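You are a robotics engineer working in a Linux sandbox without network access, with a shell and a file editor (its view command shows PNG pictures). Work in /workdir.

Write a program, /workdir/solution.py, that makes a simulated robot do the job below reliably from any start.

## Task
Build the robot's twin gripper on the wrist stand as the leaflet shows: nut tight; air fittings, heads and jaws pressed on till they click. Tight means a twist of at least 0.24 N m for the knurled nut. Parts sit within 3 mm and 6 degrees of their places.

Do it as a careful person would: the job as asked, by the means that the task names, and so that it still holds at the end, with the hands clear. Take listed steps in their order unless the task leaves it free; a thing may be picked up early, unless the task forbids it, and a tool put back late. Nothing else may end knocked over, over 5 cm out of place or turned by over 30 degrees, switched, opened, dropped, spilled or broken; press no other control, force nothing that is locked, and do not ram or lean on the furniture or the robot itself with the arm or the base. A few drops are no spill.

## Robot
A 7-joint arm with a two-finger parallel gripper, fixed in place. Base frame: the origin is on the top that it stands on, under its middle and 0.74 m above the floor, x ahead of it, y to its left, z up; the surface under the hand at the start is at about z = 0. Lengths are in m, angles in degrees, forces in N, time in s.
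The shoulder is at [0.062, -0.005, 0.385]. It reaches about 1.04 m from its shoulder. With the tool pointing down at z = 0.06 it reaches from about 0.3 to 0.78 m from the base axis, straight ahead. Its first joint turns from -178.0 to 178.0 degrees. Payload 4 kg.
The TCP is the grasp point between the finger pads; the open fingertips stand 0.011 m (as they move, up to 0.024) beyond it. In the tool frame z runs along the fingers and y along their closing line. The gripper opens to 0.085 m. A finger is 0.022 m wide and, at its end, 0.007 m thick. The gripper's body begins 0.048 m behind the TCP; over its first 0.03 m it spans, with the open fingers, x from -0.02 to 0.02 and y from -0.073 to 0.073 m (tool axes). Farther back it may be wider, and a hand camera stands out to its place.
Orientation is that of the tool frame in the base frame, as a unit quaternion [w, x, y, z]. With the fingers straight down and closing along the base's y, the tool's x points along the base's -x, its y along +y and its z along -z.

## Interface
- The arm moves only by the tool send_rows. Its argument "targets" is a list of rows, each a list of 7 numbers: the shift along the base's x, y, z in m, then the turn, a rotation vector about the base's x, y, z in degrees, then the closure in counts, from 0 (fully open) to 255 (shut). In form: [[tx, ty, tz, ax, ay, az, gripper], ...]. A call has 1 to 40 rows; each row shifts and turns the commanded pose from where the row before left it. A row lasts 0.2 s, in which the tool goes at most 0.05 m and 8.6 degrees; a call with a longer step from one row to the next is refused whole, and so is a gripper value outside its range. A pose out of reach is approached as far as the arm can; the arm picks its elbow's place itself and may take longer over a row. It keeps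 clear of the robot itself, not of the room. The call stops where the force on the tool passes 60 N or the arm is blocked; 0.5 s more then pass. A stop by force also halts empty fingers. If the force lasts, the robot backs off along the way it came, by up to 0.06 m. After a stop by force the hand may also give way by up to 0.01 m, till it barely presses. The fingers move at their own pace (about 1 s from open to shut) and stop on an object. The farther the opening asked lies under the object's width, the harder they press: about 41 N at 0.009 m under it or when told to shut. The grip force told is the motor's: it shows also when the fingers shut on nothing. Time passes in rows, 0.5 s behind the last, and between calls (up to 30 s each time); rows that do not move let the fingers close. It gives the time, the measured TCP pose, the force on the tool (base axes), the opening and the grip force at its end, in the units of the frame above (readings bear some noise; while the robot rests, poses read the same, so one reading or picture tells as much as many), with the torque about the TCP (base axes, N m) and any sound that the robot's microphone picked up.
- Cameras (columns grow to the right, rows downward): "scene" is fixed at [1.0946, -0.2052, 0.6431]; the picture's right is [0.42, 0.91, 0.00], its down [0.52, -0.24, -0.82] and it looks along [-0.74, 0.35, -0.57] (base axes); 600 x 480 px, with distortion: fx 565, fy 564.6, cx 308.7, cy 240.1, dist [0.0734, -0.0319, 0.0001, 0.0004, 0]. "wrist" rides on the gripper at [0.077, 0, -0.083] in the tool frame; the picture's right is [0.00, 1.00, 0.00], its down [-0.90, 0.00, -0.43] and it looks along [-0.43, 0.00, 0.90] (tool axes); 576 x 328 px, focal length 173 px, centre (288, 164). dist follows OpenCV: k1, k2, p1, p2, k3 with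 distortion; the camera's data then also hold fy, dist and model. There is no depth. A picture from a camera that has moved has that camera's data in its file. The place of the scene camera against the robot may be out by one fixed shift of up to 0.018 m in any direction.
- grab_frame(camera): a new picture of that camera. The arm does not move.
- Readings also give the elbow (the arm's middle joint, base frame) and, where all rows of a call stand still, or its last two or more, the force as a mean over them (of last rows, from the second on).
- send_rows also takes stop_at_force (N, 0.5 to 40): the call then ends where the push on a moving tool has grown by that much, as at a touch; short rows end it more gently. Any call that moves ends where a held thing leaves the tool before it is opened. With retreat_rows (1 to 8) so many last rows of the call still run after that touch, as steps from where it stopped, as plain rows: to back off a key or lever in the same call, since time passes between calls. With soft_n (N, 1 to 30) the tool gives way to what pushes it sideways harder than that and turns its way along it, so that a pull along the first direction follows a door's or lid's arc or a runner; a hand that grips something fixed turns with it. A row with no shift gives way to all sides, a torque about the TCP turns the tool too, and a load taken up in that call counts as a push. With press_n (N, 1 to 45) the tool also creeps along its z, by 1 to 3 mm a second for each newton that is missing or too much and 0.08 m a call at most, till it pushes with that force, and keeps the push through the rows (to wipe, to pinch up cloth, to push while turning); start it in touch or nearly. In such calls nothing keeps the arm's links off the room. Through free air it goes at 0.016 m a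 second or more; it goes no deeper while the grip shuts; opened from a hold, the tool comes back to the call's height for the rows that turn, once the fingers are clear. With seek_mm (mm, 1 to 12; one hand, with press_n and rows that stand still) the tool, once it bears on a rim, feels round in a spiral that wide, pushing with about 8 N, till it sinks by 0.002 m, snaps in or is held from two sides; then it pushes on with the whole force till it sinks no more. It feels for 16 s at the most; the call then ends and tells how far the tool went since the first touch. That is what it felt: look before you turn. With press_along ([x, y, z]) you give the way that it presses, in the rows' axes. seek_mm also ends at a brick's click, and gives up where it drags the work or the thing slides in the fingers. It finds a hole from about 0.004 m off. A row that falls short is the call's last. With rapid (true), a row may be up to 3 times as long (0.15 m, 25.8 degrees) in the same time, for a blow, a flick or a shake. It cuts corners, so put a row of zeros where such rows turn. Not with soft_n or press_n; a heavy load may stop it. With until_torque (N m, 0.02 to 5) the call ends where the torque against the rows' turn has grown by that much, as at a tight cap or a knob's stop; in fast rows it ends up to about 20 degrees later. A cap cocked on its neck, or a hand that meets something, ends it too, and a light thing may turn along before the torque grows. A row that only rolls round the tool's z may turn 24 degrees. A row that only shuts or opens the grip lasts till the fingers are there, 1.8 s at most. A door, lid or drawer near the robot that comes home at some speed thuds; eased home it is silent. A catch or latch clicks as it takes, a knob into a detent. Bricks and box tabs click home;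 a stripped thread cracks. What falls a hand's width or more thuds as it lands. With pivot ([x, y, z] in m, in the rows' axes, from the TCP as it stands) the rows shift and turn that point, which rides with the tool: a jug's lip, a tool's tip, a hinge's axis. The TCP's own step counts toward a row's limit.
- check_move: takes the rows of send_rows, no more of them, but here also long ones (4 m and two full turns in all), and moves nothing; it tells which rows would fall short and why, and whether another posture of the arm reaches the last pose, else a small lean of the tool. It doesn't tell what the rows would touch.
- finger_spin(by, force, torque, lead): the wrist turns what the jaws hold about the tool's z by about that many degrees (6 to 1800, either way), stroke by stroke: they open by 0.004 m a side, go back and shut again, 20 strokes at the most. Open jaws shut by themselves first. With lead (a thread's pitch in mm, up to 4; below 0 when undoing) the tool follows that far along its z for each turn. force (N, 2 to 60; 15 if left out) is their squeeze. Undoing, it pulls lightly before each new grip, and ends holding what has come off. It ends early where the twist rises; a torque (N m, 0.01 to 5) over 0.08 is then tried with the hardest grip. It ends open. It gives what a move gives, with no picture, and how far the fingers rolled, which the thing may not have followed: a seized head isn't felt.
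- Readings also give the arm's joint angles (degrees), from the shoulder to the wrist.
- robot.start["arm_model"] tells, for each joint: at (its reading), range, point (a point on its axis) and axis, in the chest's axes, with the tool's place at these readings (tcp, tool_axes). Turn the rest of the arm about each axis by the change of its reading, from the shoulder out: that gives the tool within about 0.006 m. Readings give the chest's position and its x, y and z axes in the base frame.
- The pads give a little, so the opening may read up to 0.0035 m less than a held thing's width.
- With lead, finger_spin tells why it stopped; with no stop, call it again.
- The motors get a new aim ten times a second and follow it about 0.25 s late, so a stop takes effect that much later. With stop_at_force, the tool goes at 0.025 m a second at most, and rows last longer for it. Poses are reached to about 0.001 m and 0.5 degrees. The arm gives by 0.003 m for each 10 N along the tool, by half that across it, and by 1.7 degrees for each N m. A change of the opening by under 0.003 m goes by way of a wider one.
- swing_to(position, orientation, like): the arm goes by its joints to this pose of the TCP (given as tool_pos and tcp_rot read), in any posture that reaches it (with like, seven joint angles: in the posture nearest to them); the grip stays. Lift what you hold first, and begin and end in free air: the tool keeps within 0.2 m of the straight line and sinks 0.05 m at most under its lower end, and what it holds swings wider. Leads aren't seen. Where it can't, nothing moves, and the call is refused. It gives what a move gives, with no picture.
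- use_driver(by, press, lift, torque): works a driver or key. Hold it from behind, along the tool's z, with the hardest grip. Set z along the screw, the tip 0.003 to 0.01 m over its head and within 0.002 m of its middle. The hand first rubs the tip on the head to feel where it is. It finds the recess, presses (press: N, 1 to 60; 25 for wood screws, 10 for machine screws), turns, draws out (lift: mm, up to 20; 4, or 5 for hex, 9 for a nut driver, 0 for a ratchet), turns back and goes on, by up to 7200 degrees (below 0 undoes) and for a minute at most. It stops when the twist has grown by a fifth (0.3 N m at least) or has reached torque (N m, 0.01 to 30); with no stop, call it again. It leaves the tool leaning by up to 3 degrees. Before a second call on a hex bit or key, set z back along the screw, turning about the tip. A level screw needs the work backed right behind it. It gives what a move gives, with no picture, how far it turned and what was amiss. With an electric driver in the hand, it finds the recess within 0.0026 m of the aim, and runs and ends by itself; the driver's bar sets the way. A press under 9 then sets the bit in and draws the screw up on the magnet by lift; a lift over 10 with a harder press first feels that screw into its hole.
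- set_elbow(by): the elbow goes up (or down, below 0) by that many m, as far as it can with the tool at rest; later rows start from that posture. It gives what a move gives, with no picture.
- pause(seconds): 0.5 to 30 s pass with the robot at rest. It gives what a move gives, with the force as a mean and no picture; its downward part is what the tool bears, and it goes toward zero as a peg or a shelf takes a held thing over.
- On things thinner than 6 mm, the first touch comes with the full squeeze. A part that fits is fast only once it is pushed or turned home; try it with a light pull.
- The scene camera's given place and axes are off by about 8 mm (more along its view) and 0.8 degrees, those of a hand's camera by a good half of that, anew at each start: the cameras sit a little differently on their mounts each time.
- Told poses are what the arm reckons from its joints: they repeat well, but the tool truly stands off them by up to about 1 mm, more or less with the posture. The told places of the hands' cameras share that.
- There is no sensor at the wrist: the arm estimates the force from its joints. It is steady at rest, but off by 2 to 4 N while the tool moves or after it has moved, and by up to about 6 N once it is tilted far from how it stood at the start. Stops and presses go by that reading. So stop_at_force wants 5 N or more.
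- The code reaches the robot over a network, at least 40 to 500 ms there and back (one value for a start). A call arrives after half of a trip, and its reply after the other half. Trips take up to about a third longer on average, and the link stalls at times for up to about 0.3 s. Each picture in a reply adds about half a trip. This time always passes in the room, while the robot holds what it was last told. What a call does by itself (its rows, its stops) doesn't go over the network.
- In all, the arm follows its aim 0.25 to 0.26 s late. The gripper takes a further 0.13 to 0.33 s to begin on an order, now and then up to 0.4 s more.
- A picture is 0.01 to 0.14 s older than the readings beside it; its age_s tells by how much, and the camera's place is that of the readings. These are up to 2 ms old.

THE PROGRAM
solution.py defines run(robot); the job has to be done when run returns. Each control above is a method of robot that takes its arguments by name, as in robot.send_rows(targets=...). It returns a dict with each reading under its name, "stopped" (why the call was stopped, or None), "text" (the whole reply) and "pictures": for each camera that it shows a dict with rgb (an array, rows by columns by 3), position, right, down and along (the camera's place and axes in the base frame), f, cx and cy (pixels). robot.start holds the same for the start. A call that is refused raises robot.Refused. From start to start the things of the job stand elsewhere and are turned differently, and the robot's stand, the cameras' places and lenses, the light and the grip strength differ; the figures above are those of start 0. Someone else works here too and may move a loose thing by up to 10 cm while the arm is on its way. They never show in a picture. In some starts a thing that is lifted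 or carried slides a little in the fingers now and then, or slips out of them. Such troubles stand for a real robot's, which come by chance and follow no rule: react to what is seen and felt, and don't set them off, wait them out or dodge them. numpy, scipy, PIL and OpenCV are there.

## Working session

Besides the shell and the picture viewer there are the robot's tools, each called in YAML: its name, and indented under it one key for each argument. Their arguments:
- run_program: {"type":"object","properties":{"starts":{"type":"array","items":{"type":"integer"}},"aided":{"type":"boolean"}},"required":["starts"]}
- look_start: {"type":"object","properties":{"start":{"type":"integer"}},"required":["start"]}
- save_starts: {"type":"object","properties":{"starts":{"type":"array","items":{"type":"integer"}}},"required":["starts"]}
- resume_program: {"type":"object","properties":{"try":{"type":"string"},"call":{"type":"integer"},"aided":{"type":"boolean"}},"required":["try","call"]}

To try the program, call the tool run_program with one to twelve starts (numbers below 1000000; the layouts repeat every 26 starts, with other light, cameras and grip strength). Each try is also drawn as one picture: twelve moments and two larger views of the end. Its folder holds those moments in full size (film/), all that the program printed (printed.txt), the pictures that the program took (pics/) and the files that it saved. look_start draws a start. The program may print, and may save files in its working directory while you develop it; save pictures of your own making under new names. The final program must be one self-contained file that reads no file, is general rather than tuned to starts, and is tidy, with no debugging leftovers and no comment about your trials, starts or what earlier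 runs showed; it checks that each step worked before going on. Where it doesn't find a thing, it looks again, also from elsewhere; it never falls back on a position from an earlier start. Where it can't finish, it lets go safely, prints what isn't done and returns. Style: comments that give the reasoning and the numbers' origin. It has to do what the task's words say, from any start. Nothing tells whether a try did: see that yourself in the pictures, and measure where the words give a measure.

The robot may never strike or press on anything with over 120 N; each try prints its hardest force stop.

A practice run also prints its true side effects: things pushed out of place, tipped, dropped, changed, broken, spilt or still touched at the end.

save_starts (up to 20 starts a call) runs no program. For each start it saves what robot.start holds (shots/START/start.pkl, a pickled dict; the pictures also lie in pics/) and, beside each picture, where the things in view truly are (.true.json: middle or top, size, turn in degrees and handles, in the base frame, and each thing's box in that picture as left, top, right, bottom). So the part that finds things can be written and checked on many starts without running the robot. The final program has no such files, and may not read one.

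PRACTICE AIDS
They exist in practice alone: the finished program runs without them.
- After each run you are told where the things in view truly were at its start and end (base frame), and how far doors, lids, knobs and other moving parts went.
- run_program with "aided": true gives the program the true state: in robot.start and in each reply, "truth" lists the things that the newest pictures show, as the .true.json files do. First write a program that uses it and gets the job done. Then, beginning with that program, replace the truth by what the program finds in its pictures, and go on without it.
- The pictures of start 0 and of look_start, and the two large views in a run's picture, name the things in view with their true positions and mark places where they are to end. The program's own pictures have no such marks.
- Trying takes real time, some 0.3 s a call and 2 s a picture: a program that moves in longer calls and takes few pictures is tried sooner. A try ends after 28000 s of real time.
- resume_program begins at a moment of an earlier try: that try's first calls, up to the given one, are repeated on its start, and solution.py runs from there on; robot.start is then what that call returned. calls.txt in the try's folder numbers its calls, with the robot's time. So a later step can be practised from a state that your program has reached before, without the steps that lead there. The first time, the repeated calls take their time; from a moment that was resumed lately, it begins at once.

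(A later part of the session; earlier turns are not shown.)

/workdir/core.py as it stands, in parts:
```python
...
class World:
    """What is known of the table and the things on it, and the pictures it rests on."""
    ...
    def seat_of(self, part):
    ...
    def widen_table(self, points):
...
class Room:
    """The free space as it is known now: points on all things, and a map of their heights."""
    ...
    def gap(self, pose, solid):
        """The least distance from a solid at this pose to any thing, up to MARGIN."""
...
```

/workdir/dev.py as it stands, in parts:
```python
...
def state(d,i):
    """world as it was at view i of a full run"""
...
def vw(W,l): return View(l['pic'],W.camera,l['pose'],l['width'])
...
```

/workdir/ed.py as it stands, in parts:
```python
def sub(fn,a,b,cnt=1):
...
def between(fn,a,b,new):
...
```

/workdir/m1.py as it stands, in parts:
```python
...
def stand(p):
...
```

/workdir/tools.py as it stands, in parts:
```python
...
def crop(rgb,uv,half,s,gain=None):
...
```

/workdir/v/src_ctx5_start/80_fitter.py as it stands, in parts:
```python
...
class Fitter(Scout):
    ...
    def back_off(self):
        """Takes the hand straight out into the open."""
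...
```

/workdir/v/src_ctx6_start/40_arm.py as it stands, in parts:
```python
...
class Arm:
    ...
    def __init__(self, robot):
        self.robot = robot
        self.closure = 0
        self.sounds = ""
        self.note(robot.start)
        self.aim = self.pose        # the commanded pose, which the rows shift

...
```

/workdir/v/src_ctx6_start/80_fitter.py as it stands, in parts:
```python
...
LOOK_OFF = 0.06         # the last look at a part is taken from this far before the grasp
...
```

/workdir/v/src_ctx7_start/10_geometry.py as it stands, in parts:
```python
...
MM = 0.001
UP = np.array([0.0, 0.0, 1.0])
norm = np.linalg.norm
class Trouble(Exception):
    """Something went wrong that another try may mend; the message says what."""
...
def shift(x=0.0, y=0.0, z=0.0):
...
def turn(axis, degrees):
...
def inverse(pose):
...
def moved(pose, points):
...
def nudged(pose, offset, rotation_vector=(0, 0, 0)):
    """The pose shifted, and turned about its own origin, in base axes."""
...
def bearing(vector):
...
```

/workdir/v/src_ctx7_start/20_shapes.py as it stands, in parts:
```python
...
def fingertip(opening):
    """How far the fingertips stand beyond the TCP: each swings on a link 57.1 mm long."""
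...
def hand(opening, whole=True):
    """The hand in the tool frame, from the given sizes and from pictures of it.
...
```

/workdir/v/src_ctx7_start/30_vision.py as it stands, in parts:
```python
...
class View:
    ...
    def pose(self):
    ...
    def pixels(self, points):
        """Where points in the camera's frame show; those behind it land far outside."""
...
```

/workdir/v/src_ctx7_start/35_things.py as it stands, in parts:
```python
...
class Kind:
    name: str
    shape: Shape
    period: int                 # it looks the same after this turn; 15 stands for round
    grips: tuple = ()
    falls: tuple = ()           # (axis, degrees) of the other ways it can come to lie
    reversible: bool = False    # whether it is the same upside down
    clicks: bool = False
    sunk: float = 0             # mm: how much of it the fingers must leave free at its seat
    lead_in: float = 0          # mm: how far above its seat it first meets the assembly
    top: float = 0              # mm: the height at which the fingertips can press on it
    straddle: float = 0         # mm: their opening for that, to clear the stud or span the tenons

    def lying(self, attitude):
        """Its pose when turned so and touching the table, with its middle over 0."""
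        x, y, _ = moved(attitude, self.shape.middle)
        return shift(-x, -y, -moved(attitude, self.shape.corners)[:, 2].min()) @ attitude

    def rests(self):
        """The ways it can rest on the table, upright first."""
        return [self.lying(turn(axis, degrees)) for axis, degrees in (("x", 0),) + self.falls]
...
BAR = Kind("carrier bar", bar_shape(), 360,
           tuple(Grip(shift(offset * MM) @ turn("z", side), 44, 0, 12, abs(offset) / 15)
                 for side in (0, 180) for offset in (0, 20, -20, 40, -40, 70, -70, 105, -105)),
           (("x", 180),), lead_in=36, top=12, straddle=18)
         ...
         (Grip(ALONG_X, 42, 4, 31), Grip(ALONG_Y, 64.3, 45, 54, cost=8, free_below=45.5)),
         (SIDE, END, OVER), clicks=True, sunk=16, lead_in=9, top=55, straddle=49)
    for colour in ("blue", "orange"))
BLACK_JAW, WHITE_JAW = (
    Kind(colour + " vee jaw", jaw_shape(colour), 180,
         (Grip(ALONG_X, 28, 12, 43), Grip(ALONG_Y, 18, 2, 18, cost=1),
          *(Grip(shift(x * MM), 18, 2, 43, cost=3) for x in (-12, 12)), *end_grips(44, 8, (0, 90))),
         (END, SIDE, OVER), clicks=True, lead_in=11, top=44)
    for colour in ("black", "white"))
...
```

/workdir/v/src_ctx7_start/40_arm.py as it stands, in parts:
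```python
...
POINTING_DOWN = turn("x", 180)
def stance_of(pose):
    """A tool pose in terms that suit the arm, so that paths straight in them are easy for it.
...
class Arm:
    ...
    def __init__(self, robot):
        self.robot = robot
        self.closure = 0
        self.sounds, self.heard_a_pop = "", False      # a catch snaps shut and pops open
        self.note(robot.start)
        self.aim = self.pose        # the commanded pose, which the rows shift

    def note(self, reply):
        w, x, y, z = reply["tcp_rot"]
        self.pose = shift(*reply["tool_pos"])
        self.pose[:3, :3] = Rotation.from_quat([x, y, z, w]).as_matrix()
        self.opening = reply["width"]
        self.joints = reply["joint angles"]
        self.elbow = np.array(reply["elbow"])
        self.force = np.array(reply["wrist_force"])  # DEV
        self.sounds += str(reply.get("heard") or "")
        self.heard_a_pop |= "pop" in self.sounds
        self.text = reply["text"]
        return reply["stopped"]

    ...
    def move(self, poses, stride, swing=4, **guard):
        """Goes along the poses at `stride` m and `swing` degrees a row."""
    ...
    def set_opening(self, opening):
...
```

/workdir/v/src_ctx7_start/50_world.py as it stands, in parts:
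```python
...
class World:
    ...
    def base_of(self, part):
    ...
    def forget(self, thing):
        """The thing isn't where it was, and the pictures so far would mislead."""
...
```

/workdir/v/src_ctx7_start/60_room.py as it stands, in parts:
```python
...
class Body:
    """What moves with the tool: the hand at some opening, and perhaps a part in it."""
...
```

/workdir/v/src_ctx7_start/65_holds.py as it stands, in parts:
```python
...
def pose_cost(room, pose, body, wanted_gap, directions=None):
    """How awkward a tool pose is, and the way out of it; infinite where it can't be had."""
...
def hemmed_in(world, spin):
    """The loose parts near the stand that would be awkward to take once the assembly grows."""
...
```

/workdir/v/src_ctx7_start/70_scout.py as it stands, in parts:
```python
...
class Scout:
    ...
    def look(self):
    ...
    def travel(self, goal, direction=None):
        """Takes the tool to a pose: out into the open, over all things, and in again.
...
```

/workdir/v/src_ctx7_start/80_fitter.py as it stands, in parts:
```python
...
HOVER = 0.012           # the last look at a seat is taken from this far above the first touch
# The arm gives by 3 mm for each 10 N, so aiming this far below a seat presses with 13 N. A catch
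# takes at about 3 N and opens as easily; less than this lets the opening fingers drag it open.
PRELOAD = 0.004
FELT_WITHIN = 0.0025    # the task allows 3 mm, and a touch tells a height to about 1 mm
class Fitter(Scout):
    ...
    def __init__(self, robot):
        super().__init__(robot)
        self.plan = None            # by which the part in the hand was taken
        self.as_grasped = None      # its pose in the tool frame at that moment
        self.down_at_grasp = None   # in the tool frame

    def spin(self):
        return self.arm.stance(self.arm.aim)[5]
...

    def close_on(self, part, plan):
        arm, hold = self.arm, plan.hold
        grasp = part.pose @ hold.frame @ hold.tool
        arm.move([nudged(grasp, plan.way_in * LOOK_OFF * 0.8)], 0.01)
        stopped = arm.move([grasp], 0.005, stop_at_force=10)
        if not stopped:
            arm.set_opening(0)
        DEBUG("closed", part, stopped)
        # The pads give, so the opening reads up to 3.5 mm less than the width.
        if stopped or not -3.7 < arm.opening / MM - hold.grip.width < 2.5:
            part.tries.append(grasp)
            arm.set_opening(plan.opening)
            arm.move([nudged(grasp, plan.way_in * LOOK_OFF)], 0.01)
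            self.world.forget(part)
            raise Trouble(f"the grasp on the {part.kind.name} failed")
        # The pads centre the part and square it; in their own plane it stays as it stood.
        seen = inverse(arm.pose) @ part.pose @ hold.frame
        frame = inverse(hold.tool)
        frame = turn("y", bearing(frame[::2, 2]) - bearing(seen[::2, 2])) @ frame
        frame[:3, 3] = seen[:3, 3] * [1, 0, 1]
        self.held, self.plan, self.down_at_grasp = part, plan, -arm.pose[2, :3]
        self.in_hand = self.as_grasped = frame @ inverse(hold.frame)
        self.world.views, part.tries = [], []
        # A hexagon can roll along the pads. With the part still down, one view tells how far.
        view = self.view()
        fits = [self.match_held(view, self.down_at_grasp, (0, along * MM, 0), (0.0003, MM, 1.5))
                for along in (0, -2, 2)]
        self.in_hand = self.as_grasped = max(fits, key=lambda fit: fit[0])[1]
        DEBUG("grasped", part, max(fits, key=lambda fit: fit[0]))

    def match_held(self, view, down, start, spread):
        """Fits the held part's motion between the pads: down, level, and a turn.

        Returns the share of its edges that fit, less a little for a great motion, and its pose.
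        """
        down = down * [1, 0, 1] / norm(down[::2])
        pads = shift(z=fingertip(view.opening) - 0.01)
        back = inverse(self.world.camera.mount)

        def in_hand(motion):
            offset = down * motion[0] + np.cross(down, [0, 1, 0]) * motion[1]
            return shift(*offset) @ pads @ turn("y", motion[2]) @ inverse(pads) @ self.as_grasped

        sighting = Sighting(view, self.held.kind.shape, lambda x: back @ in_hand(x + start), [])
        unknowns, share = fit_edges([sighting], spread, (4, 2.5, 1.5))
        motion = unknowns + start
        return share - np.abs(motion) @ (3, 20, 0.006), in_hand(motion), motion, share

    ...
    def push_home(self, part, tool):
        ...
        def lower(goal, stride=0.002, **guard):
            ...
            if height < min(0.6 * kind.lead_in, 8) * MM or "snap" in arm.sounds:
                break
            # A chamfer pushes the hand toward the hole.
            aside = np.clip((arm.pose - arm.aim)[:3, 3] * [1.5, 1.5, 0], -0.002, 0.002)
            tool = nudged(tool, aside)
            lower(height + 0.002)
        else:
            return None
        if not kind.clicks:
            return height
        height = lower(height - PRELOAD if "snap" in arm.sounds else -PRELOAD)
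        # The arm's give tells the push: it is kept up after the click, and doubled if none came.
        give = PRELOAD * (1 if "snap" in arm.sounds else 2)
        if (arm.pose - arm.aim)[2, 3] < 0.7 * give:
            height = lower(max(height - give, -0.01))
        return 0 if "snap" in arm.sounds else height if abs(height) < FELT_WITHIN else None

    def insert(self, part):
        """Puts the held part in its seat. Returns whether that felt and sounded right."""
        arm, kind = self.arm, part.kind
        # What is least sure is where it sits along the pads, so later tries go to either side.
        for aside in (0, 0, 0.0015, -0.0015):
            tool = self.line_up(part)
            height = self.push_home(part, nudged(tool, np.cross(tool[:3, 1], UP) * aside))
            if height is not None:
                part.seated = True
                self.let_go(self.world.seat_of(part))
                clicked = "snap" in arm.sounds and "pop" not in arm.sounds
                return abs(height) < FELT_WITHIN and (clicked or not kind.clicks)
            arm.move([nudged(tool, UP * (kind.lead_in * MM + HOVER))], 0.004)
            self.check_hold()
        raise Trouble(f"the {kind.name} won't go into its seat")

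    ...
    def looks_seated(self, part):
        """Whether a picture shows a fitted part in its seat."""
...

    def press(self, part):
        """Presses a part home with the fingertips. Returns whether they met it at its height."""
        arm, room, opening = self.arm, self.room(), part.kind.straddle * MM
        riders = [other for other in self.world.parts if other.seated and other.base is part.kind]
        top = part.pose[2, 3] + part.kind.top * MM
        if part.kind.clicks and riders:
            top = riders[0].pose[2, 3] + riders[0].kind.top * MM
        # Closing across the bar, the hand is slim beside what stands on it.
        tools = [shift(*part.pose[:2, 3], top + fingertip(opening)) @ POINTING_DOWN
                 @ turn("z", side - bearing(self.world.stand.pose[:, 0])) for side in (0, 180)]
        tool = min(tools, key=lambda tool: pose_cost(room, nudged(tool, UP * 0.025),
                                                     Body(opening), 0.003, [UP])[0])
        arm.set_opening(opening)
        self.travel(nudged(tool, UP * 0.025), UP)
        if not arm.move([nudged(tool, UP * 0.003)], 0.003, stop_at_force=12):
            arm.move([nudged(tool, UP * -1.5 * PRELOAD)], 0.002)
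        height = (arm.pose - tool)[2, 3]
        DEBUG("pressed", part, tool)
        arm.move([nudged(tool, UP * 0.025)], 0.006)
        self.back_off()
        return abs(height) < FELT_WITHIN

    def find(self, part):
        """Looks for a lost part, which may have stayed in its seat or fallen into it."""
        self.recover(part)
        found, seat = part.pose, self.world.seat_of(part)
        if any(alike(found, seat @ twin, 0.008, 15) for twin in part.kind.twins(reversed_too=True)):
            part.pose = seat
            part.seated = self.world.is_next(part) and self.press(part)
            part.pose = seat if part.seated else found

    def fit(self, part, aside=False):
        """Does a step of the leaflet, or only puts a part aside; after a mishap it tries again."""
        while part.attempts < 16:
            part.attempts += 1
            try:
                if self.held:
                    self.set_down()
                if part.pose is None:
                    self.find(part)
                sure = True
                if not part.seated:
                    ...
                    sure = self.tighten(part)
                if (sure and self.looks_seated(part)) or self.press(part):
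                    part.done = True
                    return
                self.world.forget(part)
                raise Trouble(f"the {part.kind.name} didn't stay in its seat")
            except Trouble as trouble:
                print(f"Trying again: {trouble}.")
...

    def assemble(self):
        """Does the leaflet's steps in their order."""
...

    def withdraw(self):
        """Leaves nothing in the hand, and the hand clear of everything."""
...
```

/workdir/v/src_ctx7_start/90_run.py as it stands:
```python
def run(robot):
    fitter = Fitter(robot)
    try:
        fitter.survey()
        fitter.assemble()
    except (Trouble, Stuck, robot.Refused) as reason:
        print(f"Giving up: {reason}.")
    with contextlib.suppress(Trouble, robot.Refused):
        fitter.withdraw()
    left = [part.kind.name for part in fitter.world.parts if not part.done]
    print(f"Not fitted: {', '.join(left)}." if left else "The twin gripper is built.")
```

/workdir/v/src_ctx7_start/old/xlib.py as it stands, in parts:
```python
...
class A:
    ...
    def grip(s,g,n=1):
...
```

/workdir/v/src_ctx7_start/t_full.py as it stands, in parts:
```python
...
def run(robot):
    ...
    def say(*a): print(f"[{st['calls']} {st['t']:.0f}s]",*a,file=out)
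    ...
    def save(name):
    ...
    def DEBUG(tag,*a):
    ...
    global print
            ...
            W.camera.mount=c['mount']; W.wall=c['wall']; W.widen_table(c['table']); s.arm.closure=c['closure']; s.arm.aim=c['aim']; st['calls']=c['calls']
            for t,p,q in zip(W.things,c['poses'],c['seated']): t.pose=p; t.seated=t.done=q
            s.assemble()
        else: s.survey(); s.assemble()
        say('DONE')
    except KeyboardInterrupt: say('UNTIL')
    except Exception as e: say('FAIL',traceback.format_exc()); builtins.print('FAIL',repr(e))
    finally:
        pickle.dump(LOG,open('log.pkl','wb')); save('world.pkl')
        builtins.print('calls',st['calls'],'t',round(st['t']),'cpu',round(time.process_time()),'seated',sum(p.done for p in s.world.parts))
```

```bash
cd /workdir; python - <<'E'
from ed import sub, between
f='src/40_arm.py'
sub(f,'''        self.sounds, self.heard_a_pop = "", False      # a catch snaps shut and pops open
''','''        self.sounds = ""
        self.catches = 0            # how many are shut: they snap as they take and pop as they open
''')
sub(f,'''        self.sounds += str(reply.get("heard") or "")
        self.heard_a_pop |= "pop" in self.sounds
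''','''        heard = str(reply.get("heard") or "")
        self.sounds += heard
        self.catches += heard.count("snap") - heard.count("pop")
''')
f='src/35_things.py'
sub(f,'''    clicks: bool = False
''','''    clicks: bool = False
    paired: bool = False        # two go on loose and are then pressed home together
''')
sub(f,'''    straddle: float = 0         # mm: their opening for that, to clear the stud or span the tenons
''','''    straddle: float = 0         # mm: their opening for that, to clear the stud or span a pair
    askew: float = 0            # their turn for that, from closing across the bar
''')
sub(f,'''clicks=True, sunk=16, lead_in=9, top=55, straddle=49)''','''clicks=True, sunk=16, lead_in=9, top=36, askew=90)''')
sub(f,'''BLACK_JAW, WHITE_JAW = (
''','''# The jaws stand out beyond the bar's sides, so a push on just one levers their head's catch open.
BLACK_JAW, WHITE_JAW = (
''')
sub(f,'''clicks=True, lead_in=11, top=44)''','''clicks=True, paired=True, lead_in=11, top=44, straddle=49)''')
f='src/80_fitter.py'
sub(f,'''# The arm gives by 3 mm for each 10 N, so aiming this far below a seat presses with 13 N. A catch
# takes at about 3 N and opens as easily; less than this lets the opening fingers drag it open.
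''','''# The arm gives by 3 mm for each 10 N, so aiming this far below a seat presses with 13 N. A catch
# takes at 3 to 10 N and opens as easily; less than this lets the opening fingers drag it open.
''')
sub(f,'''        self.down_at_grasp = None   # in the tool frame
''','''        self.down_at_grasp = None   # in the tool frame
        self.unheard = []           # the kinds of which a part wasn't heard to click
''')
between(f,'    def close_on(self','    def match_held(','''    def close_on(self, part, plan):
        """Goes in and shuts the fingers. If they miss the part, they come out again."""
        arm, hold = self.arm, plan.hold
        grasp = part.pose @ hold.frame @ hold.tool
        arm.move([nudged(grasp, plan.way_in * LOOK_OFF * 0.8)], 0.01)
        stopped = arm.move([grasp], 0.005, stop_at_force=10)
        if not stopped:
            arm.set_opening(0)
        DEBUG("closed", part, stopped)
        # The pads give, so the opening reads up to 3.5 mm less than the width.
        if not stopped and -3.7 < arm.opening / MM - hold.grip.width < 2.5:
            # It may have been moved since the last look. If not, 0.4 or more of its edges fit;
            # where they don't at a second grasp either, it is the light that is to blame.
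            if self.measure_grasp(part, plan) > 0.33 or part.tries:
                self.world.views, part.tries = [], []
                return
        self.held = None
        part.tries.append(grasp)
        arm.set_opening(plan.opening)
        arm.move([nudged(grasp, plan.way_in * LOOK_OFF)], 0.01)
        self.world.forget(part)
        raise Trouble(f"the grasp on the {part.kind.name} failed")

    def measure_grasp(self, part, plan):
        """Works out how the part sits in the hand. Returns the share of its edges that agree."""
        arm, hold = self.arm, plan.hold
        # The pads centre the part and square it; in their own plane it stays as it stood.
        seen = inverse(arm.pose) @ part.pose @ hold.frame
        frame = inverse(hold.tool)
        frame = turn("y", bearing(frame[::2, 2]) - bearing(seen[::2, 2])) @ frame
        frame[:3, 3] = seen[:3, 3] * [1, 0, 1]
        self.held, self.plan, self.down_at_grasp = part, plan, -arm.pose[2, :3]
        self.in_hand = self.as_grasped = frame @ inverse(hold.frame)
        # A hexagon can roll along the pads. With the part still down, one view tells how far.
        view = self.view()
        fits = [self.match_held(view, self.down_at_grasp, (0, along * MM, 0), (0.0003, MM, 1.5))
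                for along in (0, -2, 2)]
        share, self.in_hand = max(fits, key=lambda fit: fit[0])[:2]
        self.as_grasped = self.in_hand
        DEBUG("grasped", part, max(fits, key=lambda fit: fit[0]))
        return share

''')
sub(f,'''        if not kind.clicks:
            return height
''','''        if not kind.clicks:
            return height
        if kind.paired:
            # The catch holds it 1.2 mm above its seat.
            lower(max(height - 0.0015, 0.0015))
            return 0
''')
sub(f,'''                clicked = "snap" in arm.sounds and "pop" not in arm.sounds
                return abs(height) < FELT_WITHIN and (clicked or not kind.clicks)
''','''                return abs(height) < FELT_WITHIN
''')
between(f,'    def press(self','    def find(','''    def press(self, part):
        """Presses a part home with the fingertips. Returns whether they met it at its height."""
        arm, room, kind = self.arm, self.room(), part.kind
        opening = kind.straddle * MM
        # Over the bar's middle line, nothing is tipped.
        spot = nudged(part.pose, -self.world.stand.pose[:3, 1] * part.seat[1, 3])[:3, 3]
        tools = [shift(*spot) @ shift(z=kind.top * MM + fingertip(opening)) @ POINTING_DOWN
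                 @ turn("z", side + kind.askew - bearing(self.world.stand.pose[:, 0]))
                 for side in (0, 180)]
        tool = min(tools, key=lambda tool: pose_cost(room, nudged(tool, UP * 0.025),
                                                     Body(opening), 0.003, [UP])[0])
        arm.set_opening(opening)
        self.travel(nudged(tool, UP * 0.025), UP)
        if not arm.move([nudged(tool, UP * 0.003)], 0.003, stop_at_force=12):
            arm.move([nudged(tool, UP * -1.3 * PRELOAD)], 0.002)
        height = (arm.pose - tool)[2, 3]
        DEBUG("pressed", part, tool)
        arm.move([nudged(tool, UP * 0.025)], 0.006)
        self.back_off()
        return abs(height) < FELT_WITHIN

''')
between(f,'    def assemble(self','    def withdraw(','''    def close_catches(self, latest):
        """Presses on the fitted parts, from the latest outward, till all were heard to click."""
        arm, world = self.arm, self.world
        fitted = sorted((part for part in world.parts if part.seated and part.kind.clicks),
                        key=lambda part: norm(part.middle - latest.middle))
        for afresh in (False, True):
            for part in fitted:
                if arm.catches >= len(fitted):
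                    return
                with contextlib.suppress(Trouble):
                    if (afresh and part.kind is latest.kind) or not self.press(part):
                        world.forget(part)
                        self.fit(part)
                        self.press(part)
        if arm.catches < len(fitted):
            arm.catches = len(fitted)
            self.unheard.append(latest.kind)

    def assemble(self):
        """Does the leaflet's steps in their order."""
        world = self.world
        for part in world.parts:
            if part.done:
                continue
            DEBUG("step", part)
            for other in hemmed_in(world, self.spin()) if part.kind is BAR else ():
                with contextlib.suppress(Stuck):
                    self.fit(other, aside=True)
            self.fit(part)
            waits = part.kind.paired and any(other.kind is part.kind and not other.done
                                             for other in world.parts)
            if part.kind.clicks and not waits:
                self.close_catches(part)

''')
sub(f,'''                if (sure and self.looks_seated(part)) or self.press(part):
                    part.done = True
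                    return
''','''                if (sure and self.looks_seated(part)) or self.press(part):
                    if part.kind.paired and "pop" in self.arm.sounds:
                        self.press(self.world.base_of(part))
                    part.done = True
                    return
''')
f='src/90_run.py'
sub(f,'''    print(f"Not fitted: {', '.join(left)}." if left else "The twin gripper is built.")''','''    left += [f"{kind.name} (not heard to click)" for kind in fitter.unheard]
    print(f"Not done: {', '.join(left)}." if left else "The twin gripper is built.")''')
f='src/t_full.py'
sub(f,"""t.seated=t.done=q
""","""t.seated=t.done=q
            s.arm.catches=sum(t.seated and t.kind.clicks for t in W.parts)
""")
sub(f,"""'seated',sum(p.done for p in s.world.parts))""","""'seated',sum(p.done for p in s.world.parts),'catches',s.arm.catches,'unheard',len(s.unheard))""")
E
./build.sh src/t_full.py; cat src/20_shapes.py | sed -n 1,236p
```

```text
# ------------------------------------------------------------------ shapes

class Solid:
    """A union of convex pieces, each given by its corners in mm."""

    def __init__(self, pieces):
        self.hulls = [ConvexHull(np.array(piece) * MM) for piece in pieces]
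        faces = [np.unique(hull.equations.round(7), axis=0) for hull in self.hulls]
        self.planes = np.vstack(faces).astype(np.float32)
        self.first = np.cumsum([0] + [len(f) for f in faces[:-1]])
        self.corners = np.vstack([hull.points for hull in self.hulls])
        self.middle = (self.corners.min(0) + self.corners.max(0)) / 2
        self.radius = norm(self.corners - self.middle, axis=1).max()

    def heights(self, points):
        """How far each point (columns) lies above each face (rows)."""
        return self.planes[:, :3] @ points.T.astype(np.float32) + self.planes[:, 3:]

    def gaps(self, points):
        """Distance of each point from each piece: below 0 inside, too small near corners."""
        return np.maximum.reduceat(self.heights(points), self.first)

    def hides(self, points, eye):
        """Whether the line from each point to the eye runs through a piece."""
        # The pieces are shrunk a little, so that a face doesn't hide its own points.
        start = self.heights(points) + 0.3 * MM
        fall = start - (self.heights(eye[None]) + 0.3 * MM)
        crossing = start / np.where(np.abs(fall) < 1e-9, 1e-9, fall)
        enter = np.maximum.reduceat(np.where(fall > -1e-9, crossing, 0), self.first)
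        leave = np.minimum.reduceat(np.where(fall <= -1e-9, crossing, 1), self.first)
        return (np.maximum(enter, 0) < np.minimum(leave, 1)).any(0)


class Shape(Solid):
    """A solid of (material, corners) pieces, with points every `step` mm on faces and edges."""

    def __init__(self, pieces, step):
        super().__init__([corners for _, corners in pieces])
        self.step = step * MM
        self.made_of = [list(MATERIALS).index(material) for material, _ in pieces]
        faces, edges = [], []
        for index, hull in enumerate(self.hulls):
            points, normals = self._face_points(hull)
            bare = self.gaps(points + 0.05 * MM * normals).min(0) > 0
            material = np.full(len(points), self.made_of[index])
            faces.append([a[bare] for a in (points, normals, material)])
            samples = self._edge_points(hull)
            gaps = self.gaps(samples[0])
            gaps[index] = 1
            # Where two pieces of one material meet, the seam doesn't show.
            alike = np.equal(self.made_of, self.made_of[index])
            bare = (gaps > np.where(alike, 0.02 * MM, -0.02 * MM)[:, None]).all(0)
            edges.append([a[bare] for a in samples])
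        self.skin, self.normals, self.materials = map(np.concatenate, zip(*faces))
        self.edges, self.runs, self.flanks = map(np.concatenate, zip(*edges))
        self.sharp = (self.flanks[:, 0] * self.flanks[:, 1]).sum(1) < np.cos(np.radians(25))
        self.cloud = np.vstack([self.skin, self.edges[self.sharp]])

    def _face_points(self, hull):
        a, b, c = hull.points[hull.simplices].transpose(1, 0, 2)
        areas = np.cumsum(norm(np.cross(b - a, c - a), axis=1) / 2)
        count = np.arange(0.5, areas[-1] / self.step ** 2)
        which = np.searchsorted(areas, count * self.step ** 2)
        # Multiples of these two numbers (the R2 sequence) cover a square evenly.
        uv = count[:, None] * [0.7548777, 0.5698403] % 1
        uv = np.where(uv.sum(1, keepdims=True) > 1, 1 - uv, uv)
        points = a[which] + uv[:, :1] * (b - a)[which] + uv[:, 1:] * (c - a)[which]
        return points, hull.equations[which, :3]

    def _edge_points(self, hull):
        """Points on the edges, the piece of edge each stands for, and both faces' normals."""
        samples = []
        for face, corner in itertools.product(range(len(hull.simplices)), range(3)):
            other = hull.neighbors[face, corner]
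            flanks = hull.equations[[face, other], :3]
            if other > face and flanks[0] @ flanks[1] < 0.9999:
                a, b = hull.points[np.delete(hull.simplices[face], corner)]
                count = max(1, round(norm(b - a) / self.step))
                samples += [(a + (b - a) * (i + 0.5) / count, (b - a) / count, flanks)
                            for i in range(count)]
        return [np.array(column) for column in zip(*samples)]

    def outline(self, eye):
        """Indices of the edge points that show from the eye: creases and silhouettes."""
        facing = ((eye - self.edges)[:, None] * self.flanks).sum(2) > 0
        shown = np.flatnonzero((facing[:, 0] != facing[:, 1]) | (self.sharp & facing[:, 0]))
        return shown[~self.hides(self.edges[shown], eye)]


def prism(outline, bottom, top):
    return [(x, y, z) for x, y in outline for z in (bottom, top)]


def block(length, width, bottom, top, x=0, y=0, cut=0):
    """An upright box whose four upright edges are cut off by `cut`."""
    a, b = length / 2, width / 2
    quarter = {(a - cut, b), (a, b - cut)}
    return prism([(x + i * u, y + j * v) for u, v in quarter
                  for i in (-1, 1) for j in (-1, 1)], bottom, top)


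def lathe(*profile, x=0, y=0, sides=24):
    """A turned piece from its (radius, height) profile."""
    angles = np.arange(sides) * 2 * np.pi / sides
    return [(x + r * np.cos(a), y + r * np.sin(a), z) for r, z in profile for a in angles]


def bore(radius, height, x=0, y=0):
    """The mouth of a hole: a disc that barely stands out of the face it lies in."""
    return "hole", lathe((radius, height - 0.1), (radius, height + 0.1), x=x, y=y, sides=16)


def tenon(length, width, bottom, top, chamfer, x=0, y=0):
    return "steel", (block(length, width, bottom, top - chamfer, x, y)
                     + block(length - 2 * chamfer, width - 2 * chamfer, bottom, top, x, y))


# All sizes below were measured by fitting these shapes to close pictures of
# the things. Each origin is the middle of the underside.

def stand_shape():
    """The big dowel hole, and so the blue side, lies toward -x."""
    return Shape([("steel", block(130, 110, 0, 10, cut=12)),
                  ("steel", lathe((33, 10), (33, 42))),
                  ("steel", lathe((46.6, 42), (46.6, 60), sides=48)),
                  ("steel", lathe((5, 60), (5, 95), (4, 96))),
                  ("paper", block(60, 12, 9.9, 10.1, y=-46)),
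                  bore(9.1, 60, x=-31), bore(7, 60, x=31)]
                 + [piece for x in (-50, 50) for y in (-40, 40) for piece in (
                     ("steel", lathe((4.8, 10), (4.8, 13), x=x, y=y, sides=16)),
                     bore(2.4, 13, x, y))], 4)


def leaflet_shape():
    """A card that leans back over its foot; it is read from -y."""
    return Shape([("paper", [(x, y, z) for x in (-210, 210)
                             for y, z in ((-96, 2), (-92, 0), (50, 265), (54, 263))]),
                  ("paper", block(420, 186, 0, 3, y=3))], 8)


def holder_shape():
    return Shape([("paper", block(194, 50, 0, 16, cut=5))], 5)


def dowel_shape(radius):
    return Shape([("mirror", lathe((radius - 1.25, 0), (radius, 1.25),
                                   (radius, 30.75), (radius - 1.25, 32)))], 1.5)


def bar_shape():
    pieces = [("steel", block(254, 44, 0, 12, cut=6))]
    for colour, x in (("blue", -69.6), ("orange", 69.6)):
        pieces += [(colour, block(42.4, 44.2, -0.1, 12.1, x)),
                   tenon(16, 28, 12, 21, 2, np.sign(x) * 69)]
    holes = ((4.15, -113), (8.2, -31), (5.45, 0), (6.2, 31), (4.15, 113))
    return Shape(pieces + [bore(radius, 12, x) for radius, x in holes], 3)


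def washer_shape():
    return Shape([("black", lathe((14.6, 0), (14.6, 10))), bore(6, 0), bore(6, 10)], 2)


def nut_shape():
    return Shape([("brass", lathe((10, 0), (10, 9))), ("brass", lathe((17.5, 9), (17.5, 22))),
                  bore(5.4, 0), bore(5.4, 22)], 2)


def fitting_shape():
    """Stem, hexagon (taken as round, as its turn doesn't matter), barrel and cap."""
    return Shape([("brass", lathe((3, 0), (3, 11))), ("brass", lathe((8.2, 11), (8.2, 21.6))),
                  ("brass", lathe((7, 21.6), (7, 33))), ("teal", lathe((7.6, 33), (7.6, 37))),
                  bore(2.9, 37)], 1.5)


def head_shape(colour):
    pieces = [(colour, block(42, 84, 0, 31, cut=3) + block(42, 82, 0, 32, cut=3)),
              ("black", block(22.8, 76, 32, 34)), ("hole", block(17, 29, -0.1, 0.1))]
    for y in (-28, 28):
        pieces += [("steel", block(28, 24, 34, 44.2, y=y)), tenon(14, 8.3, 44.2, 55, 1.3, y=y)]
    return Shape(pieces, 2.5)


def jaw_shape(colour):
    """A foot and, above it, two wedges that leave a vee on either side."""
    wedge = [(0, 4.4), (10.4, 9), (14, 9), (14, -9), (10.4, -9), (0, -4.4)]
    return Shape([(colour, block(28, 18, 0, 18)), ("hole", block(15, 9, -0.1, 0.1))]
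                 + [(colour, prism([(side * x, y) for x, y in wedge], 18, 44))
                    for side in (-1, 1)], 2)


def mount_shape():
    """What carries the arm, in the base frame: pedestal, plate, the arm's foot and a post."""
    return Shape([("black", lathe((110, 0), (110, 70))),
                  ("black", block(220, 347, 68, 102, 10, 42.5)),
                  ("white", lathe((52, 100), (52, 400), x=60)),
                  ("black", lathe((46, 100), (46, 112), x=-60, y=160)),
                  ("blue", lathe((30, 100), (30, 900), x=-60, y=160))], 8)


def fingertip(opening):
    """How far the fingertips stand beyond the TCP: each swings on a link 57.1 mm long."""
    return 0.011 + np.sqrt(0.0571 ** 2 - (opening / 2 - 0.0049) ** 2) - 0.0435


@lru_cache(maxsize=None)
def _hand(opening, whole):
    half, tip = opening / 2, fingertip(opening * MM) / MM
    swing = np.arctan2(44, 37) - np.arctan2(tip + 32.5, half - 4.9)
    knuckle = 30.6 + 32 * np.cos(-0.19 - swing), -83.5 + 32 * np.sin(-0.19 - swing)
    # Outlines of one finger in the tool's y and z, each with its half width in x.
    finger = [(11, [(half, tip), (half + 7, tip), (half + 11, tip - 10), (half + 13, tip - 37.5),
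                    (half, tip - 37.5)]),
              (13.5, [(half + 1, tip - 37), (half + 14, tip - 37), (half + 31, tip - 47),
                      (half + 31, tip - 57), (half + 1, tip - 50)]),
              (19.5, [(half + 2, tip - 39), (half + 13, tip - 39), (half + 31, tip - 52),
                      (knuckle[0] + 8, knuckle[1] + 4), (knuckle[0] + 8, knuckle[1] - 8),
                      (20, -92), (7, -77)])]
    pieces = [[(x, side * y, z) for y, z in outline for x in (-depth, depth)]
              for side in (-1, 1) for depth, outline in finger]
    pieces.append(block(76, 76, -90, -60, cut=16))             # palm
    if whole:
        pieces += [lathe((46, -330), (46, -85), sides=8),      # gripper body and wrist
                   block(74, 36, -128, -82, x=67),             # hand camera
                   block(50, 100, -175, -132, x=58),           # the arm's own camera
                   block(30, 40, -132, -83, x=-44)]            # plug
    return Shape([("black", piece) for piece in pieces], 12) if whole else Solid(pieces)


def hand(opening, whole=True):
    """The hand in the tool frame, from the given sizes and from pictures of it.

    Unless whole, only as much of it as the hand camera sees.
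    """
    return _hand(int(round(opening / MM)), whole)

Traceback (most recent call last):
  File "<stdin>", line 3, in <module>
  File "/workdir/ed.py", line 2, in sub
    fn='/workdir/src/'+fn; s=open(fn).read(); assert a in s,(fn,a); open(fn,'w').write(s.replace(a,b,cnt))
                             ~~~~^^^^
FileNotFoundError: [Errno 2] No such file or directory: '/workdir/src/src/40_arm.py'
```

```bash
cd /workdir; cat ed.py; cat > /tmp/e1.py <<'E'
from ed import sub, between
f='40_arm.py'
sub(f,'''        self.sounds, self.heard_a_pop = "", False      # a catch snaps shut and pops open
''','''        self.sounds = ""
        self.catches = 0            # how many are shut: they snap as they take and pop as they open
''')
sub(f,'''        self.sounds += str(reply.get("heard") or "")
        self.heard_a_pop |= "pop" in self.sounds
''','''        heard = str(reply.get("heard") or "")
        self.sounds += heard
        self.catches += heard.count("snap") - heard.count("pop")
''')
f='35_things.py'
sub(f,'''    clicks: bool = False
''','''    clicks: bool = False
    paired: bool = False        # two go on loose and are then pressed home together
''')
sub(f,'''    straddle: float = 0         # mm: their opening for that, to clear the stud or span the tenons
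''','''    straddle: float = 0         # mm: their opening for that, to clear the stud or span a pair
    askew: float = 0            # their turn for that, from closing across the bar
''')
sub(f,'''clicks=True, sunk=16, lead_in=9, top=55, straddle=49)''','''clicks=True, sunk=16, lead_in=9, top=36, askew=90)''')
sub(f,'''BLACK_JAW, WHITE_JAW = (
''','''# The jaws stand out beyond the bar's sides, so a push on just one levers their head's catch open.
BLACK_JAW, WHITE_JAW = (
''')
sub(f,'''clicks=True, lead_in=11, top=44)''','''clicks=True, paired=True, lead_in=11, top=44, straddle=49)''')
f='80_fitter.py'
sub(f,'''# takes at about 3 N and opens as easily; less than this lets the opening fingers drag it open.
''','''# takes at 3 to 10 N and opens as easily; less than this lets the opening fingers drag it open.
''')
sub(f,'''        self.down_at_grasp = None   # in the tool frame
''','''        self.down_at_grasp = None   # in the tool frame
        self.unheard = []           # the kinds of which a part wasn't heard to click
''')
between(f,'    def close_on(self','    def match_held(','''    def close_on(self, part, plan):
        """Goes in and shuts the fingers. If they miss the part, they come out again."""
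        arm, hold = self.arm, plan.hold
        grasp = part.pose @ hold.frame @ hold.tool
        arm.move([nudged(grasp, plan.way_in * LOOK_OFF * 0.8)], 0.01)
        stopped = arm.move([grasp], 0.005, stop_at_force=10)
        if not stopped:
            arm.set_opening(0)
        DEBUG("closed", part, stopped)
        # The pads give, so the opening reads up to 3.5 mm less than the width.
        if not stopped and -3.7 < arm.opening / MM - hold.grip.width < 2.5:
            # It may have been moved since the last look. If not, 0.4 or more of its edges fit;
            # where they don't at a second grasp either, it is the light that is to blame.
            if self.measure_grasp(part, plan) > 0.33 or part.tries:
                self.world.views, part.tries = [], []
                return
        self.held = None
        part.tries.append(grasp)
        arm.set_opening(plan.opening)
        arm.move([nudged(grasp, plan.way_in * LOOK_OFF)], 0.01)
        self.world.forget(part)
        raise Trouble(f"the grasp on the {part.kind.name} failed")

    def measure_grasp(self, part, plan):
        """Works out how the part sits in the hand. Returns the share of its edges that agree."""
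        arm, hold = self.arm, plan.hold
        # The pads centre the part and square it; in their own plane it stays as it stood.
        seen = inverse(arm.pose) @ part.pose @ hold.frame
        frame = inverse(hold.tool)
        frame = turn("y", bearing(frame[::2, 2]) - bearing(seen[::2, 2])) @ frame
        frame[:3, 3] = seen[:3, 3] * [1, 0, 1]
        self.held, self.plan, self.down_at_grasp = part, plan, -arm.pose[2, :3]
        self.in_hand = self.as_grasped = frame @ inverse(hold.frame)
        # A hexagon can roll along the pads. With the part still down, one view tells how far.
        view = self.view()
        fits = [self.match_held(view, self.down_at_grasp, (0, along * MM, 0), (0.0003, MM, 1.5))
                for along in (0, -2, 2)]
        share, self.in_hand = max(fits, key=lambda fit: fit[0])[:2]
        self.as_grasped = self.in_hand
        DEBUG("grasped", part, max(fits, key=lambda fit: fit[0]))
        return share

''')
sub(f,'''        if not kind.clicks:
            return height
''','''        if not kind.clicks:
            return height
        if kind.paired:
            # Till it is pressed, its catch holds it 1.2 mm above its seat.
            lower(max(height - 0.0015, 0.0015))
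            return 0
''')
sub(f,'''                clicked = "snap" in arm.sounds and "pop" not in arm.sounds
                return abs(height) < FELT_WITHIN and (clicked or not kind.clicks)
''','''                return abs(height) < FELT_WITHIN
''')
between(f,'    def press(self','    def find(','''    def press(self, part):
        """Presses a part home with the fingertips. Returns whether they met it at its height."""
        arm, room, kind = self.arm, self.room(), part.kind
        opening = kind.straddle * MM
        # Over the bar's middle line, nothing is tipped.
        spot = nudged(part.pose, -self.world.stand.pose[:3, 1] * part.seat[1, 3])[:3, 3]
        tools = [shift(*spot) @ shift(z=kind.top * MM + fingertip(opening)) @ POINTING_DOWN
                 @ turn("z", side + kind.askew - bearing(self.world.stand.pose[:, 0]))
                 for side in (0, 180)]
        tool = min(tools, key=lambda tool: pose_cost(room, nudged(tool, UP * 0.025),
                                                     Body(opening), 0.003, [UP])[0])
        arm.set_opening(opening)
        self.travel(nudged(tool, UP * 0.025), UP)
        if not arm.move([nudged(tool, UP * 0.003)], 0.003, stop_at_force=12):
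            arm.move([nudged(tool, UP * -1.3 * PRELOAD)], 0.002)
        height = (arm.pose - tool)[2, 3]
        DEBUG("pressed", part, tool)
        arm.move([nudged(tool, UP * 0.025)], 0.006)
        self.back_off()
        return abs(height) < FELT_WITHIN

''')
between(f,'    def assemble(self','    def withdraw(','''    def close_catches(self, latest):
        """Presses on the fitted parts, from the latest outward, till all were heard to click."""
        arm, world = self.arm, self.world
        fitted = sorted((part for part in world.parts if part.seated and part.kind.clicks),
                        key=lambda part: norm(part.middle - latest.middle))
        for afresh in (False, True):
            for part in fitted:
                if arm.catches >= len(fitted):
                    return
                with contextlib.suppress(Trouble):
                    if (afresh and part.kind is latest.kind) or not self.press(part):
                        world.forget(part)
                        self.fit(part)
                        self.press(part)
        if arm.catches < len(fitted):
            arm.catches = len(fitted)
            self.unheard.append(latest.kind)

    def assemble(self):
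        """Does the leaflet's steps in their order."""
        world = self.world
        for part in world.parts:
            if part.done:
                continue
            DEBUG("step", part)
            for other in hemmed_in(world, self.spin()) if part.kind is BAR else ():
                with contextlib.suppress(Stuck):
                    self.fit(other, aside=True)
            self.fit(part)
            waits = part.kind.paired and any(other.kind is part.kind and not other.done
                                             for other in world.parts)
            if part.kind.clicks and not waits:
                self.close_catches(part)

''')
sub(f,'''                if (sure and self.looks_seated(part)) or self.press(part):
                    part.done = True
                    return
''','''                if (sure and self.looks_seated(part)) or self.press(part):
                    if part.kind.paired and "pop" in self.arm.sounds:
                        self.press(self.world.base_of(part))
                    part.done = True
                    return
''')
f='90_run.py'
sub(f,'''    print(f"Not fitted: {', '.join(left)}." if left else "The twin gripper is built.")''','''    left += [f"{kind.name} (not heard to click)" for kind in fitter.unheard]
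    print(f"Not done: {', '.join(left)}." if left else "The twin gripper is built.")''')
f='t_full.py'
sub(f,"""t.seated=t.done=q
""","""t.seated=t.done=q
            s.arm.catches=sum(t.seated and t.kind.clicks for t in W.parts)
""")
sub(f,"""'seated',sum(p.done for p in s.world.parts))""","""'seated',sum(p.done for p in s.world.parts),'catches',s.arm.catches,'unheard',len(s.unheard))""")
E
python - < /tmp/e1.py; ./build.sh src/t_full.py; cat dev.py
python - <<'E'
from core import *
W=World(); W.stand.pose=shift(.4,0,0); W.leaflet.pose=shift(.4,.5); W.wall=np.array([0,1,0,-.62]); W.widen_table(np.array([[-1,-1],[1,-1],[1,.6],[-1,.6]]))
for p in W.parts: p.pose=W.seat_of(p); p.seated=True
W.parts[4].pose=nudged(W.parts[4].pose,UP*-.009)
room=Room(W)
for part in W.parts[5:]:
    kind=part.kind; opening=kind.straddle*MM
    spot = nudged(part.pose, -W.stand.pose[:3, 1] * part.seat[1, 3])[:3, 3]
    for side in (0,180):
        tool=shift(*spot) @ shift(z=kind.top * MM + fingertip(opening)) @ POINTING_DOWN@ turn("z", side + kind.askew - bearing(W.stand.pose[:, 0]))
        print(kind.name,side,spot,[round(room.gap(nudged(tool,UP*h*MM),hand(opening))*1000,1) for h in (0,2,4,8,25)],pose_cost(room, nudged(tool, UP * 0.025),Body(opening), 0.003, [UP])[0])
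E
```

```text
def sub(fn,a,b,cnt=1):
    fn='/workdir/src/'+fn; s=open(fn).read(); assert a in s,(fn,a); open(fn,'w').write(s.replace(a,b,cnt))
def between(fn,a,b,new):
    fn='/workdir/src/'+fn; s=open(fn).read(); i=s.index(a); j=s.index(b,i) if b else len(s); open(fn,'w').write(s[:i]+new+s[j:])
from tools import *
import core
from core import *
import glob,time
KINDS={k.name:k for k in vars(core).values() if isinstance(k,Kind)}
def tpose(t): return shift(t['centre'][0],t['centre'][1],t['foot_top_z'][0])@turn('z',t['yaw'])
def truths(L):
    out=[]
    for l in L:
        for t in l['truth'] or []:
            if not any(o['name']==t['name'] and norm(np.array(o['centre'])-t['centre'])<0.004 for o in out): out.append(t)
    return out
def error(kind,pose,T):
    ts=[t for t in T if t['name']==kind.name]
    if not ts: return None
    m=moved(pose,kind.shape.middle); t=min(ts,key=lambda t:norm(t['centre']-m))
    p=kind.period; return ((m-t['centre'])[:2]*1000).round(1).tolist(), (0 if p==15 else round(float((bearing(pose[:,0])-t['yaw']+p/2)%p-p/2),1))
def overlay(view,items,scale=2,gamma=.6):
    im=Image.fromarray(((view.image/255.).clip(0,1)**gamma*255).astype('u1'));im=im.resize((im.width*scale,im.height*scale),Image.BICUBIC);D=ImageDraw.Draw(im)
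    for i,(sh,T) in enumerate(items):
        s=Sighting(view,sh,lambda x:inverse(view.pose)@T,[o for j,o in enumerate(items) if j!=i])
        k=s.edge_points(None)
        for u in (view.pixels(moved(s.place(0),sh.edges[k]))+.5)*scale: D.point([u[0],u[1]],fill=(255,0,0))
    return im
def load(d):
    d=glob.glob(f'runs/{d}')[-1] if '_' in str(d) else sorted(glob.glob(f'runs/*_start{d}'))[-1]
    L=pickle.load(open(d+'/log.pkl','rb')); w=pickle.load(open(d+'/world.pkl','rb'))
    W=World(); W.camera.mount=w['mount']; W.wall=w['wall']; W.widen_table(w['table'])
    for t,p in zip(W.things,w['poses']): t.pose=p
    V=[View(l['pic'],W.camera,l['pose'],l['width']) for l in L]
    return W,V,L
def around(view,items,p,half=60,scale=3):
    u=view.pixels(moved(inverse(view.pose),np.array(p)))
    im=overlay(view,items,scale); return im.crop([int(scale*x) for x in (u[0]-half,u[1]-half,u[0]+half,u[1]+half)])
def state(d,i):
    """world as it was at view i of a full run"""
    d=glob.glob(f'runs/{d}')[-1] if '_' in str(d) else sorted(glob.glob(f'runs/*_start{d}'))[-1]
    L=pickle.load(open(d+'/log.pkl','rb')); w=pickle.load(open(d+'/world.pkl','rb'))
    W=World(); W.camera.mount=w['mount']; W.wall=w['wall']; W.widen_table(w['table'])
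    for t,p in zip(W.things,L[i]['poses']): t.pose=p
    for p in W.parts: p.seated=p.pose is not None and norm((p.pose-W.stand.pose@p.seat)[:3,3])<.012
    return W,L
def vw(W,l): return View(l['pic'],W.camera,l['pose'],l['width'])
def show(W,l,scale=2): return overlay(vw(W,l),[(t.kind.shape,t.pose) for t in W.known() if t.kind is not MOUNT],scale)
air fitting 0 [0.287 0.    0.062] [np.float32(-0.1), np.float32(1.9), np.float32(3.9), np.float32(7.9), np.float32(10.5)] inf
air fitting 180 [0.287 0.    0.062] [np.float32(-0.1), np.float32(1.9), np.float32(3.9), np.float32(7.9), np.float32(10.5)] inf
air fitting 0 [0.513 0.    0.062] [np.float32(-0.1), np.float32(1.9), np.float32(3.9), np.float32(7.9), np.float32(10.5)] 9.15075545088796e-67
air fitting 180 [0.513 0.    0.062] [np.float32(-0.1), np.float32(1.9), np.float32(3.9), np.float32(7.9), np.float32(10.5)] inf
blue gripper head 0 [0.331 0.    0.072] [np.float32(-0.5), np.float32(-0.5), np.float32(-0.5), np.float32(-0.5), np.float32(8.0)] 0.4585581966417681
blue gripper head 180 [0.331 0.    0.072] [np.float32(-0.5), np.float32(-0.5), np.float32(-0.5), np.float32(-0.5), np.float32(8.0)] 0.4585581966417681
orange gripper head 0 [0.469 0.    0.072] [np.float32(-0.5), np.float32(-0.5), np.float32(-0.5), np.float32(-0.5), np.float32(8.0)] 0.11366931558675983
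orange gripper head 180 [0.469 0.    0.072] [np.float32(-0.5), np.float32(-0.5), np.float32(-0.5), np.float32(-0.5), np.float32(8.0)] 0.11366931558675983
black vee jaw 0 [0.331 0.    0.116] [np.float32(-0.0), np.float32(2.0), np.float32(4.0), np.float32(8.0), np.float32(20.0)] 7.144512390790482e-66
black vee jaw 180 [0.331 0.    0.116] [np.float32(-0.0), np.float32(2.0), np.float32(4.0), np.float32(8.0), np.float32(20.0)] inf
black vee jaw 0 [0.331 0.    0.116] [np.float32(-0.0), np.float32(2.0), np.float32(4.0), np.float32(8.0), np.float32(20.0)] 7.144512390790482e-66
black vee jaw 180 [0.331 0.    0.116] [np.float32(-0.0), np.float32(2.0), np.float32(4.0), np.float32(8.0), np.float32(20.0)] inf
white vee jaw 0 [0.469 0.    0.116] [np.float32(-0.0), np.float32(2.0), np.float32(4.0), np.float32(8.0), np.float32(20.0)] 1.3770716111472646e-66
white vee jaw 180 [0.469 0.    0.116] [np.float32(-0.0), np.float32(2.0), np.float32(4.0), np.float32(8.0), np.float32(20.0)] inf
white vee jaw 0 [0.469 0.    0.116] [np.float32(-0.0), np.float32(2.0), np.float32(4.0), np.float32(8.0), np.float32(20.0)] 1.3770716111472646e-66
white vee jaw 180 [0.469 0.    0.116] [np.float32(-0.0), np.float32(2.0), np.float32(4.0), np.float32(8.0), np.float32(20.0)] inf
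```

```bash
cd /workdir; ls runs/023_start158/film runs/023_start158/pics | head -50; python - <<'E'
from dev import *
W,L=state(158,62)
ims=[]
for i in (59,62,63,66):
    W,L=state(158,i); v=vw(W,L[i])
    u=v.pixels(moved(inverse(v.pose),np.array([.231,.246,.106])))
    im=Image.fromarray(((v.image/255.).clip(0,1)**.6*255).astype('u1')).crop([int(x) for x in (u[0]-70,u[1]-70,u[0]+70,u[1]+70)]).resize((560,560),Image.BICUBIC); ims.append(im)
S=Image.new('RGB',(1120,1120))
for k,im in enumerate(ims): S.paste(im,(k%2*560,k//2*560))
S.save('/tmp/a.png')
E
```

```text
runs/023_start158/film:
00_1006s.png
01_1006s.png
02_1059s.png
03_1059s.png
04_1059s.png
05_1059s.png
06_1116s.png
07_1116s.png
08_1116s.png
09_1116s.png
10_1137s.png
11_1137s.png

runs/023_start158/pics:
504_wrist.json
504_wrist.png
514_wrist.json
514_wrist.png
525_wrist.json
525_wrist.png
535_wrist.json
535_wrist.png
546_wrist.json
546_wrist.png
562_wrist.json
562_wrist.png
577_wrist.json
577_wrist.png
588_wrist.json
588_wrist.pngTraceback (most recent call last):
  File "<stdin>", line 2, in <module>
  File "/workdir/dev.py", line 38, in state
    L=pickle.load(open(d+'/log.pkl','rb')); w=pickle.load(open(d+'/world.pkl','rb'))
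                  ~~~~^^^^^^^^^^^^^^^^^^^
FileNotFoundError: [Errno 2] No such file or directory: 'runs/023_start158/log.pkl'
```

View /tmp/a.png

```text
The path /tmp/a.png does not exist. Please provide a valid path.
```

```bash
cd /workdir; python - <<'E'
from dev import *
ims=[]
for i in (59,62,63,66):
    W,L=state('021_start158',i); v=vw(W,L[i])
    u=v.pixels(moved(inverse(v.pose),np.array([.231,.246,.106])))
    im=Image.fromarray(((v.image/255.).clip(0,1)**.6*255).astype('u1')).crop([int(x) for x in (u[0]-70,u[1]-70,u[0]+70,u[1]+70)]).resize((420,420),Image.BICUBIC); ims.append(im)
S=Image.new('RGB',(840,840))
for k,im in enumerate(ims): S.paste(im,(k%2*420,k//2*420))
S.save('/tmp/a.png')
E
```

```text
(no output)
```

View /tmp/a.png

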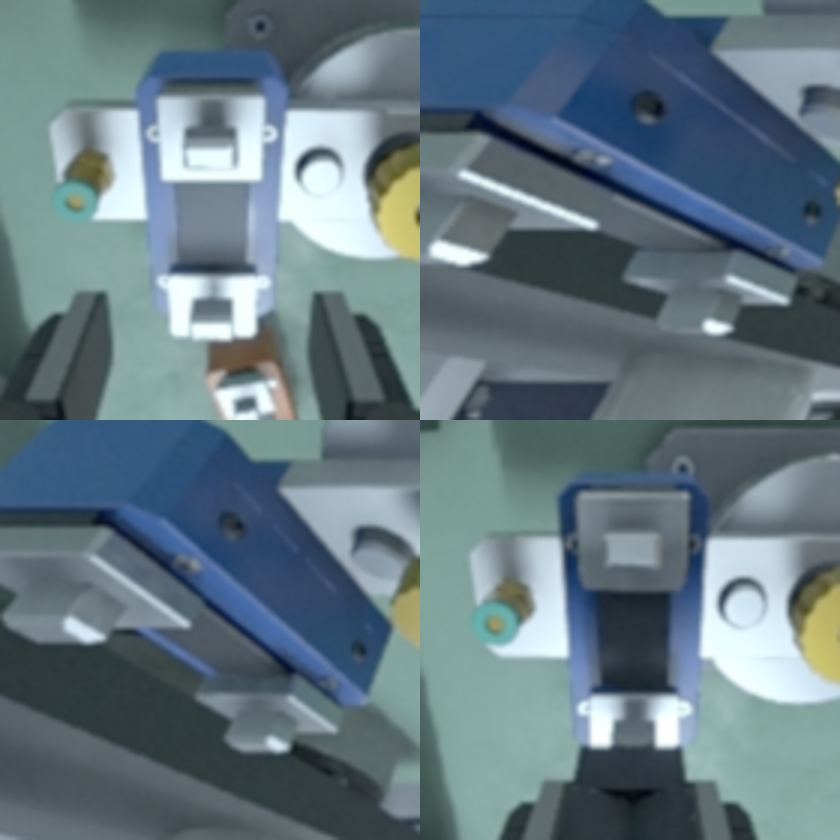

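```bash
cd /workdir; python - <<'E'
from ed import sub, between
sub('35_things.py','lead_in=9, top=36, askew=90)','lead_in=9, top=32, straddle=31, askew=90)')
sub('35_things.py','their opening for that, to clear the stud or span a pair','their opening for that, to span a stud, a rail or a pair')
sub('t_full.py',"""        say('DONE')
""","""        say('DONE')
        if cfg.get('poptest'):
            arm=s.arm; jaw=s.world.parts[-1 if rng.random()<.5 else -3]
            tools=[shift(*jaw.pose[:2,3],.16+fingertip(0))@POINTING_DOWN@turn('z',side-bearing(s.world.stand.pose[:,0])) for side in (0,180)]
            tool=min(tools,key=lambda t:abs(stance_of(t)[5])); arm.set_opening(0); s.travel(nudged(tool,UP*.025),UP); arm.sounds=''
            arm.move([nudged(tool,UP*.003)],.004)
            for d in (2,4,6,8,10):
                arm.move([nudged(tool,UP*-d*MM)],.002); say('poptest',d,arm.force,arm.sounds)
                if arm.sounds: break
            arm.move([nudged(tool,UP*.03)],.006); s.close_catches(jaw); say('poptest end',arm.catches,arm.sounds)
""")
E
echo '{"cap":2500,"poptest":1}' > cfg.json; ./build.sh src/t_full.py
```

```text
(no output)
```

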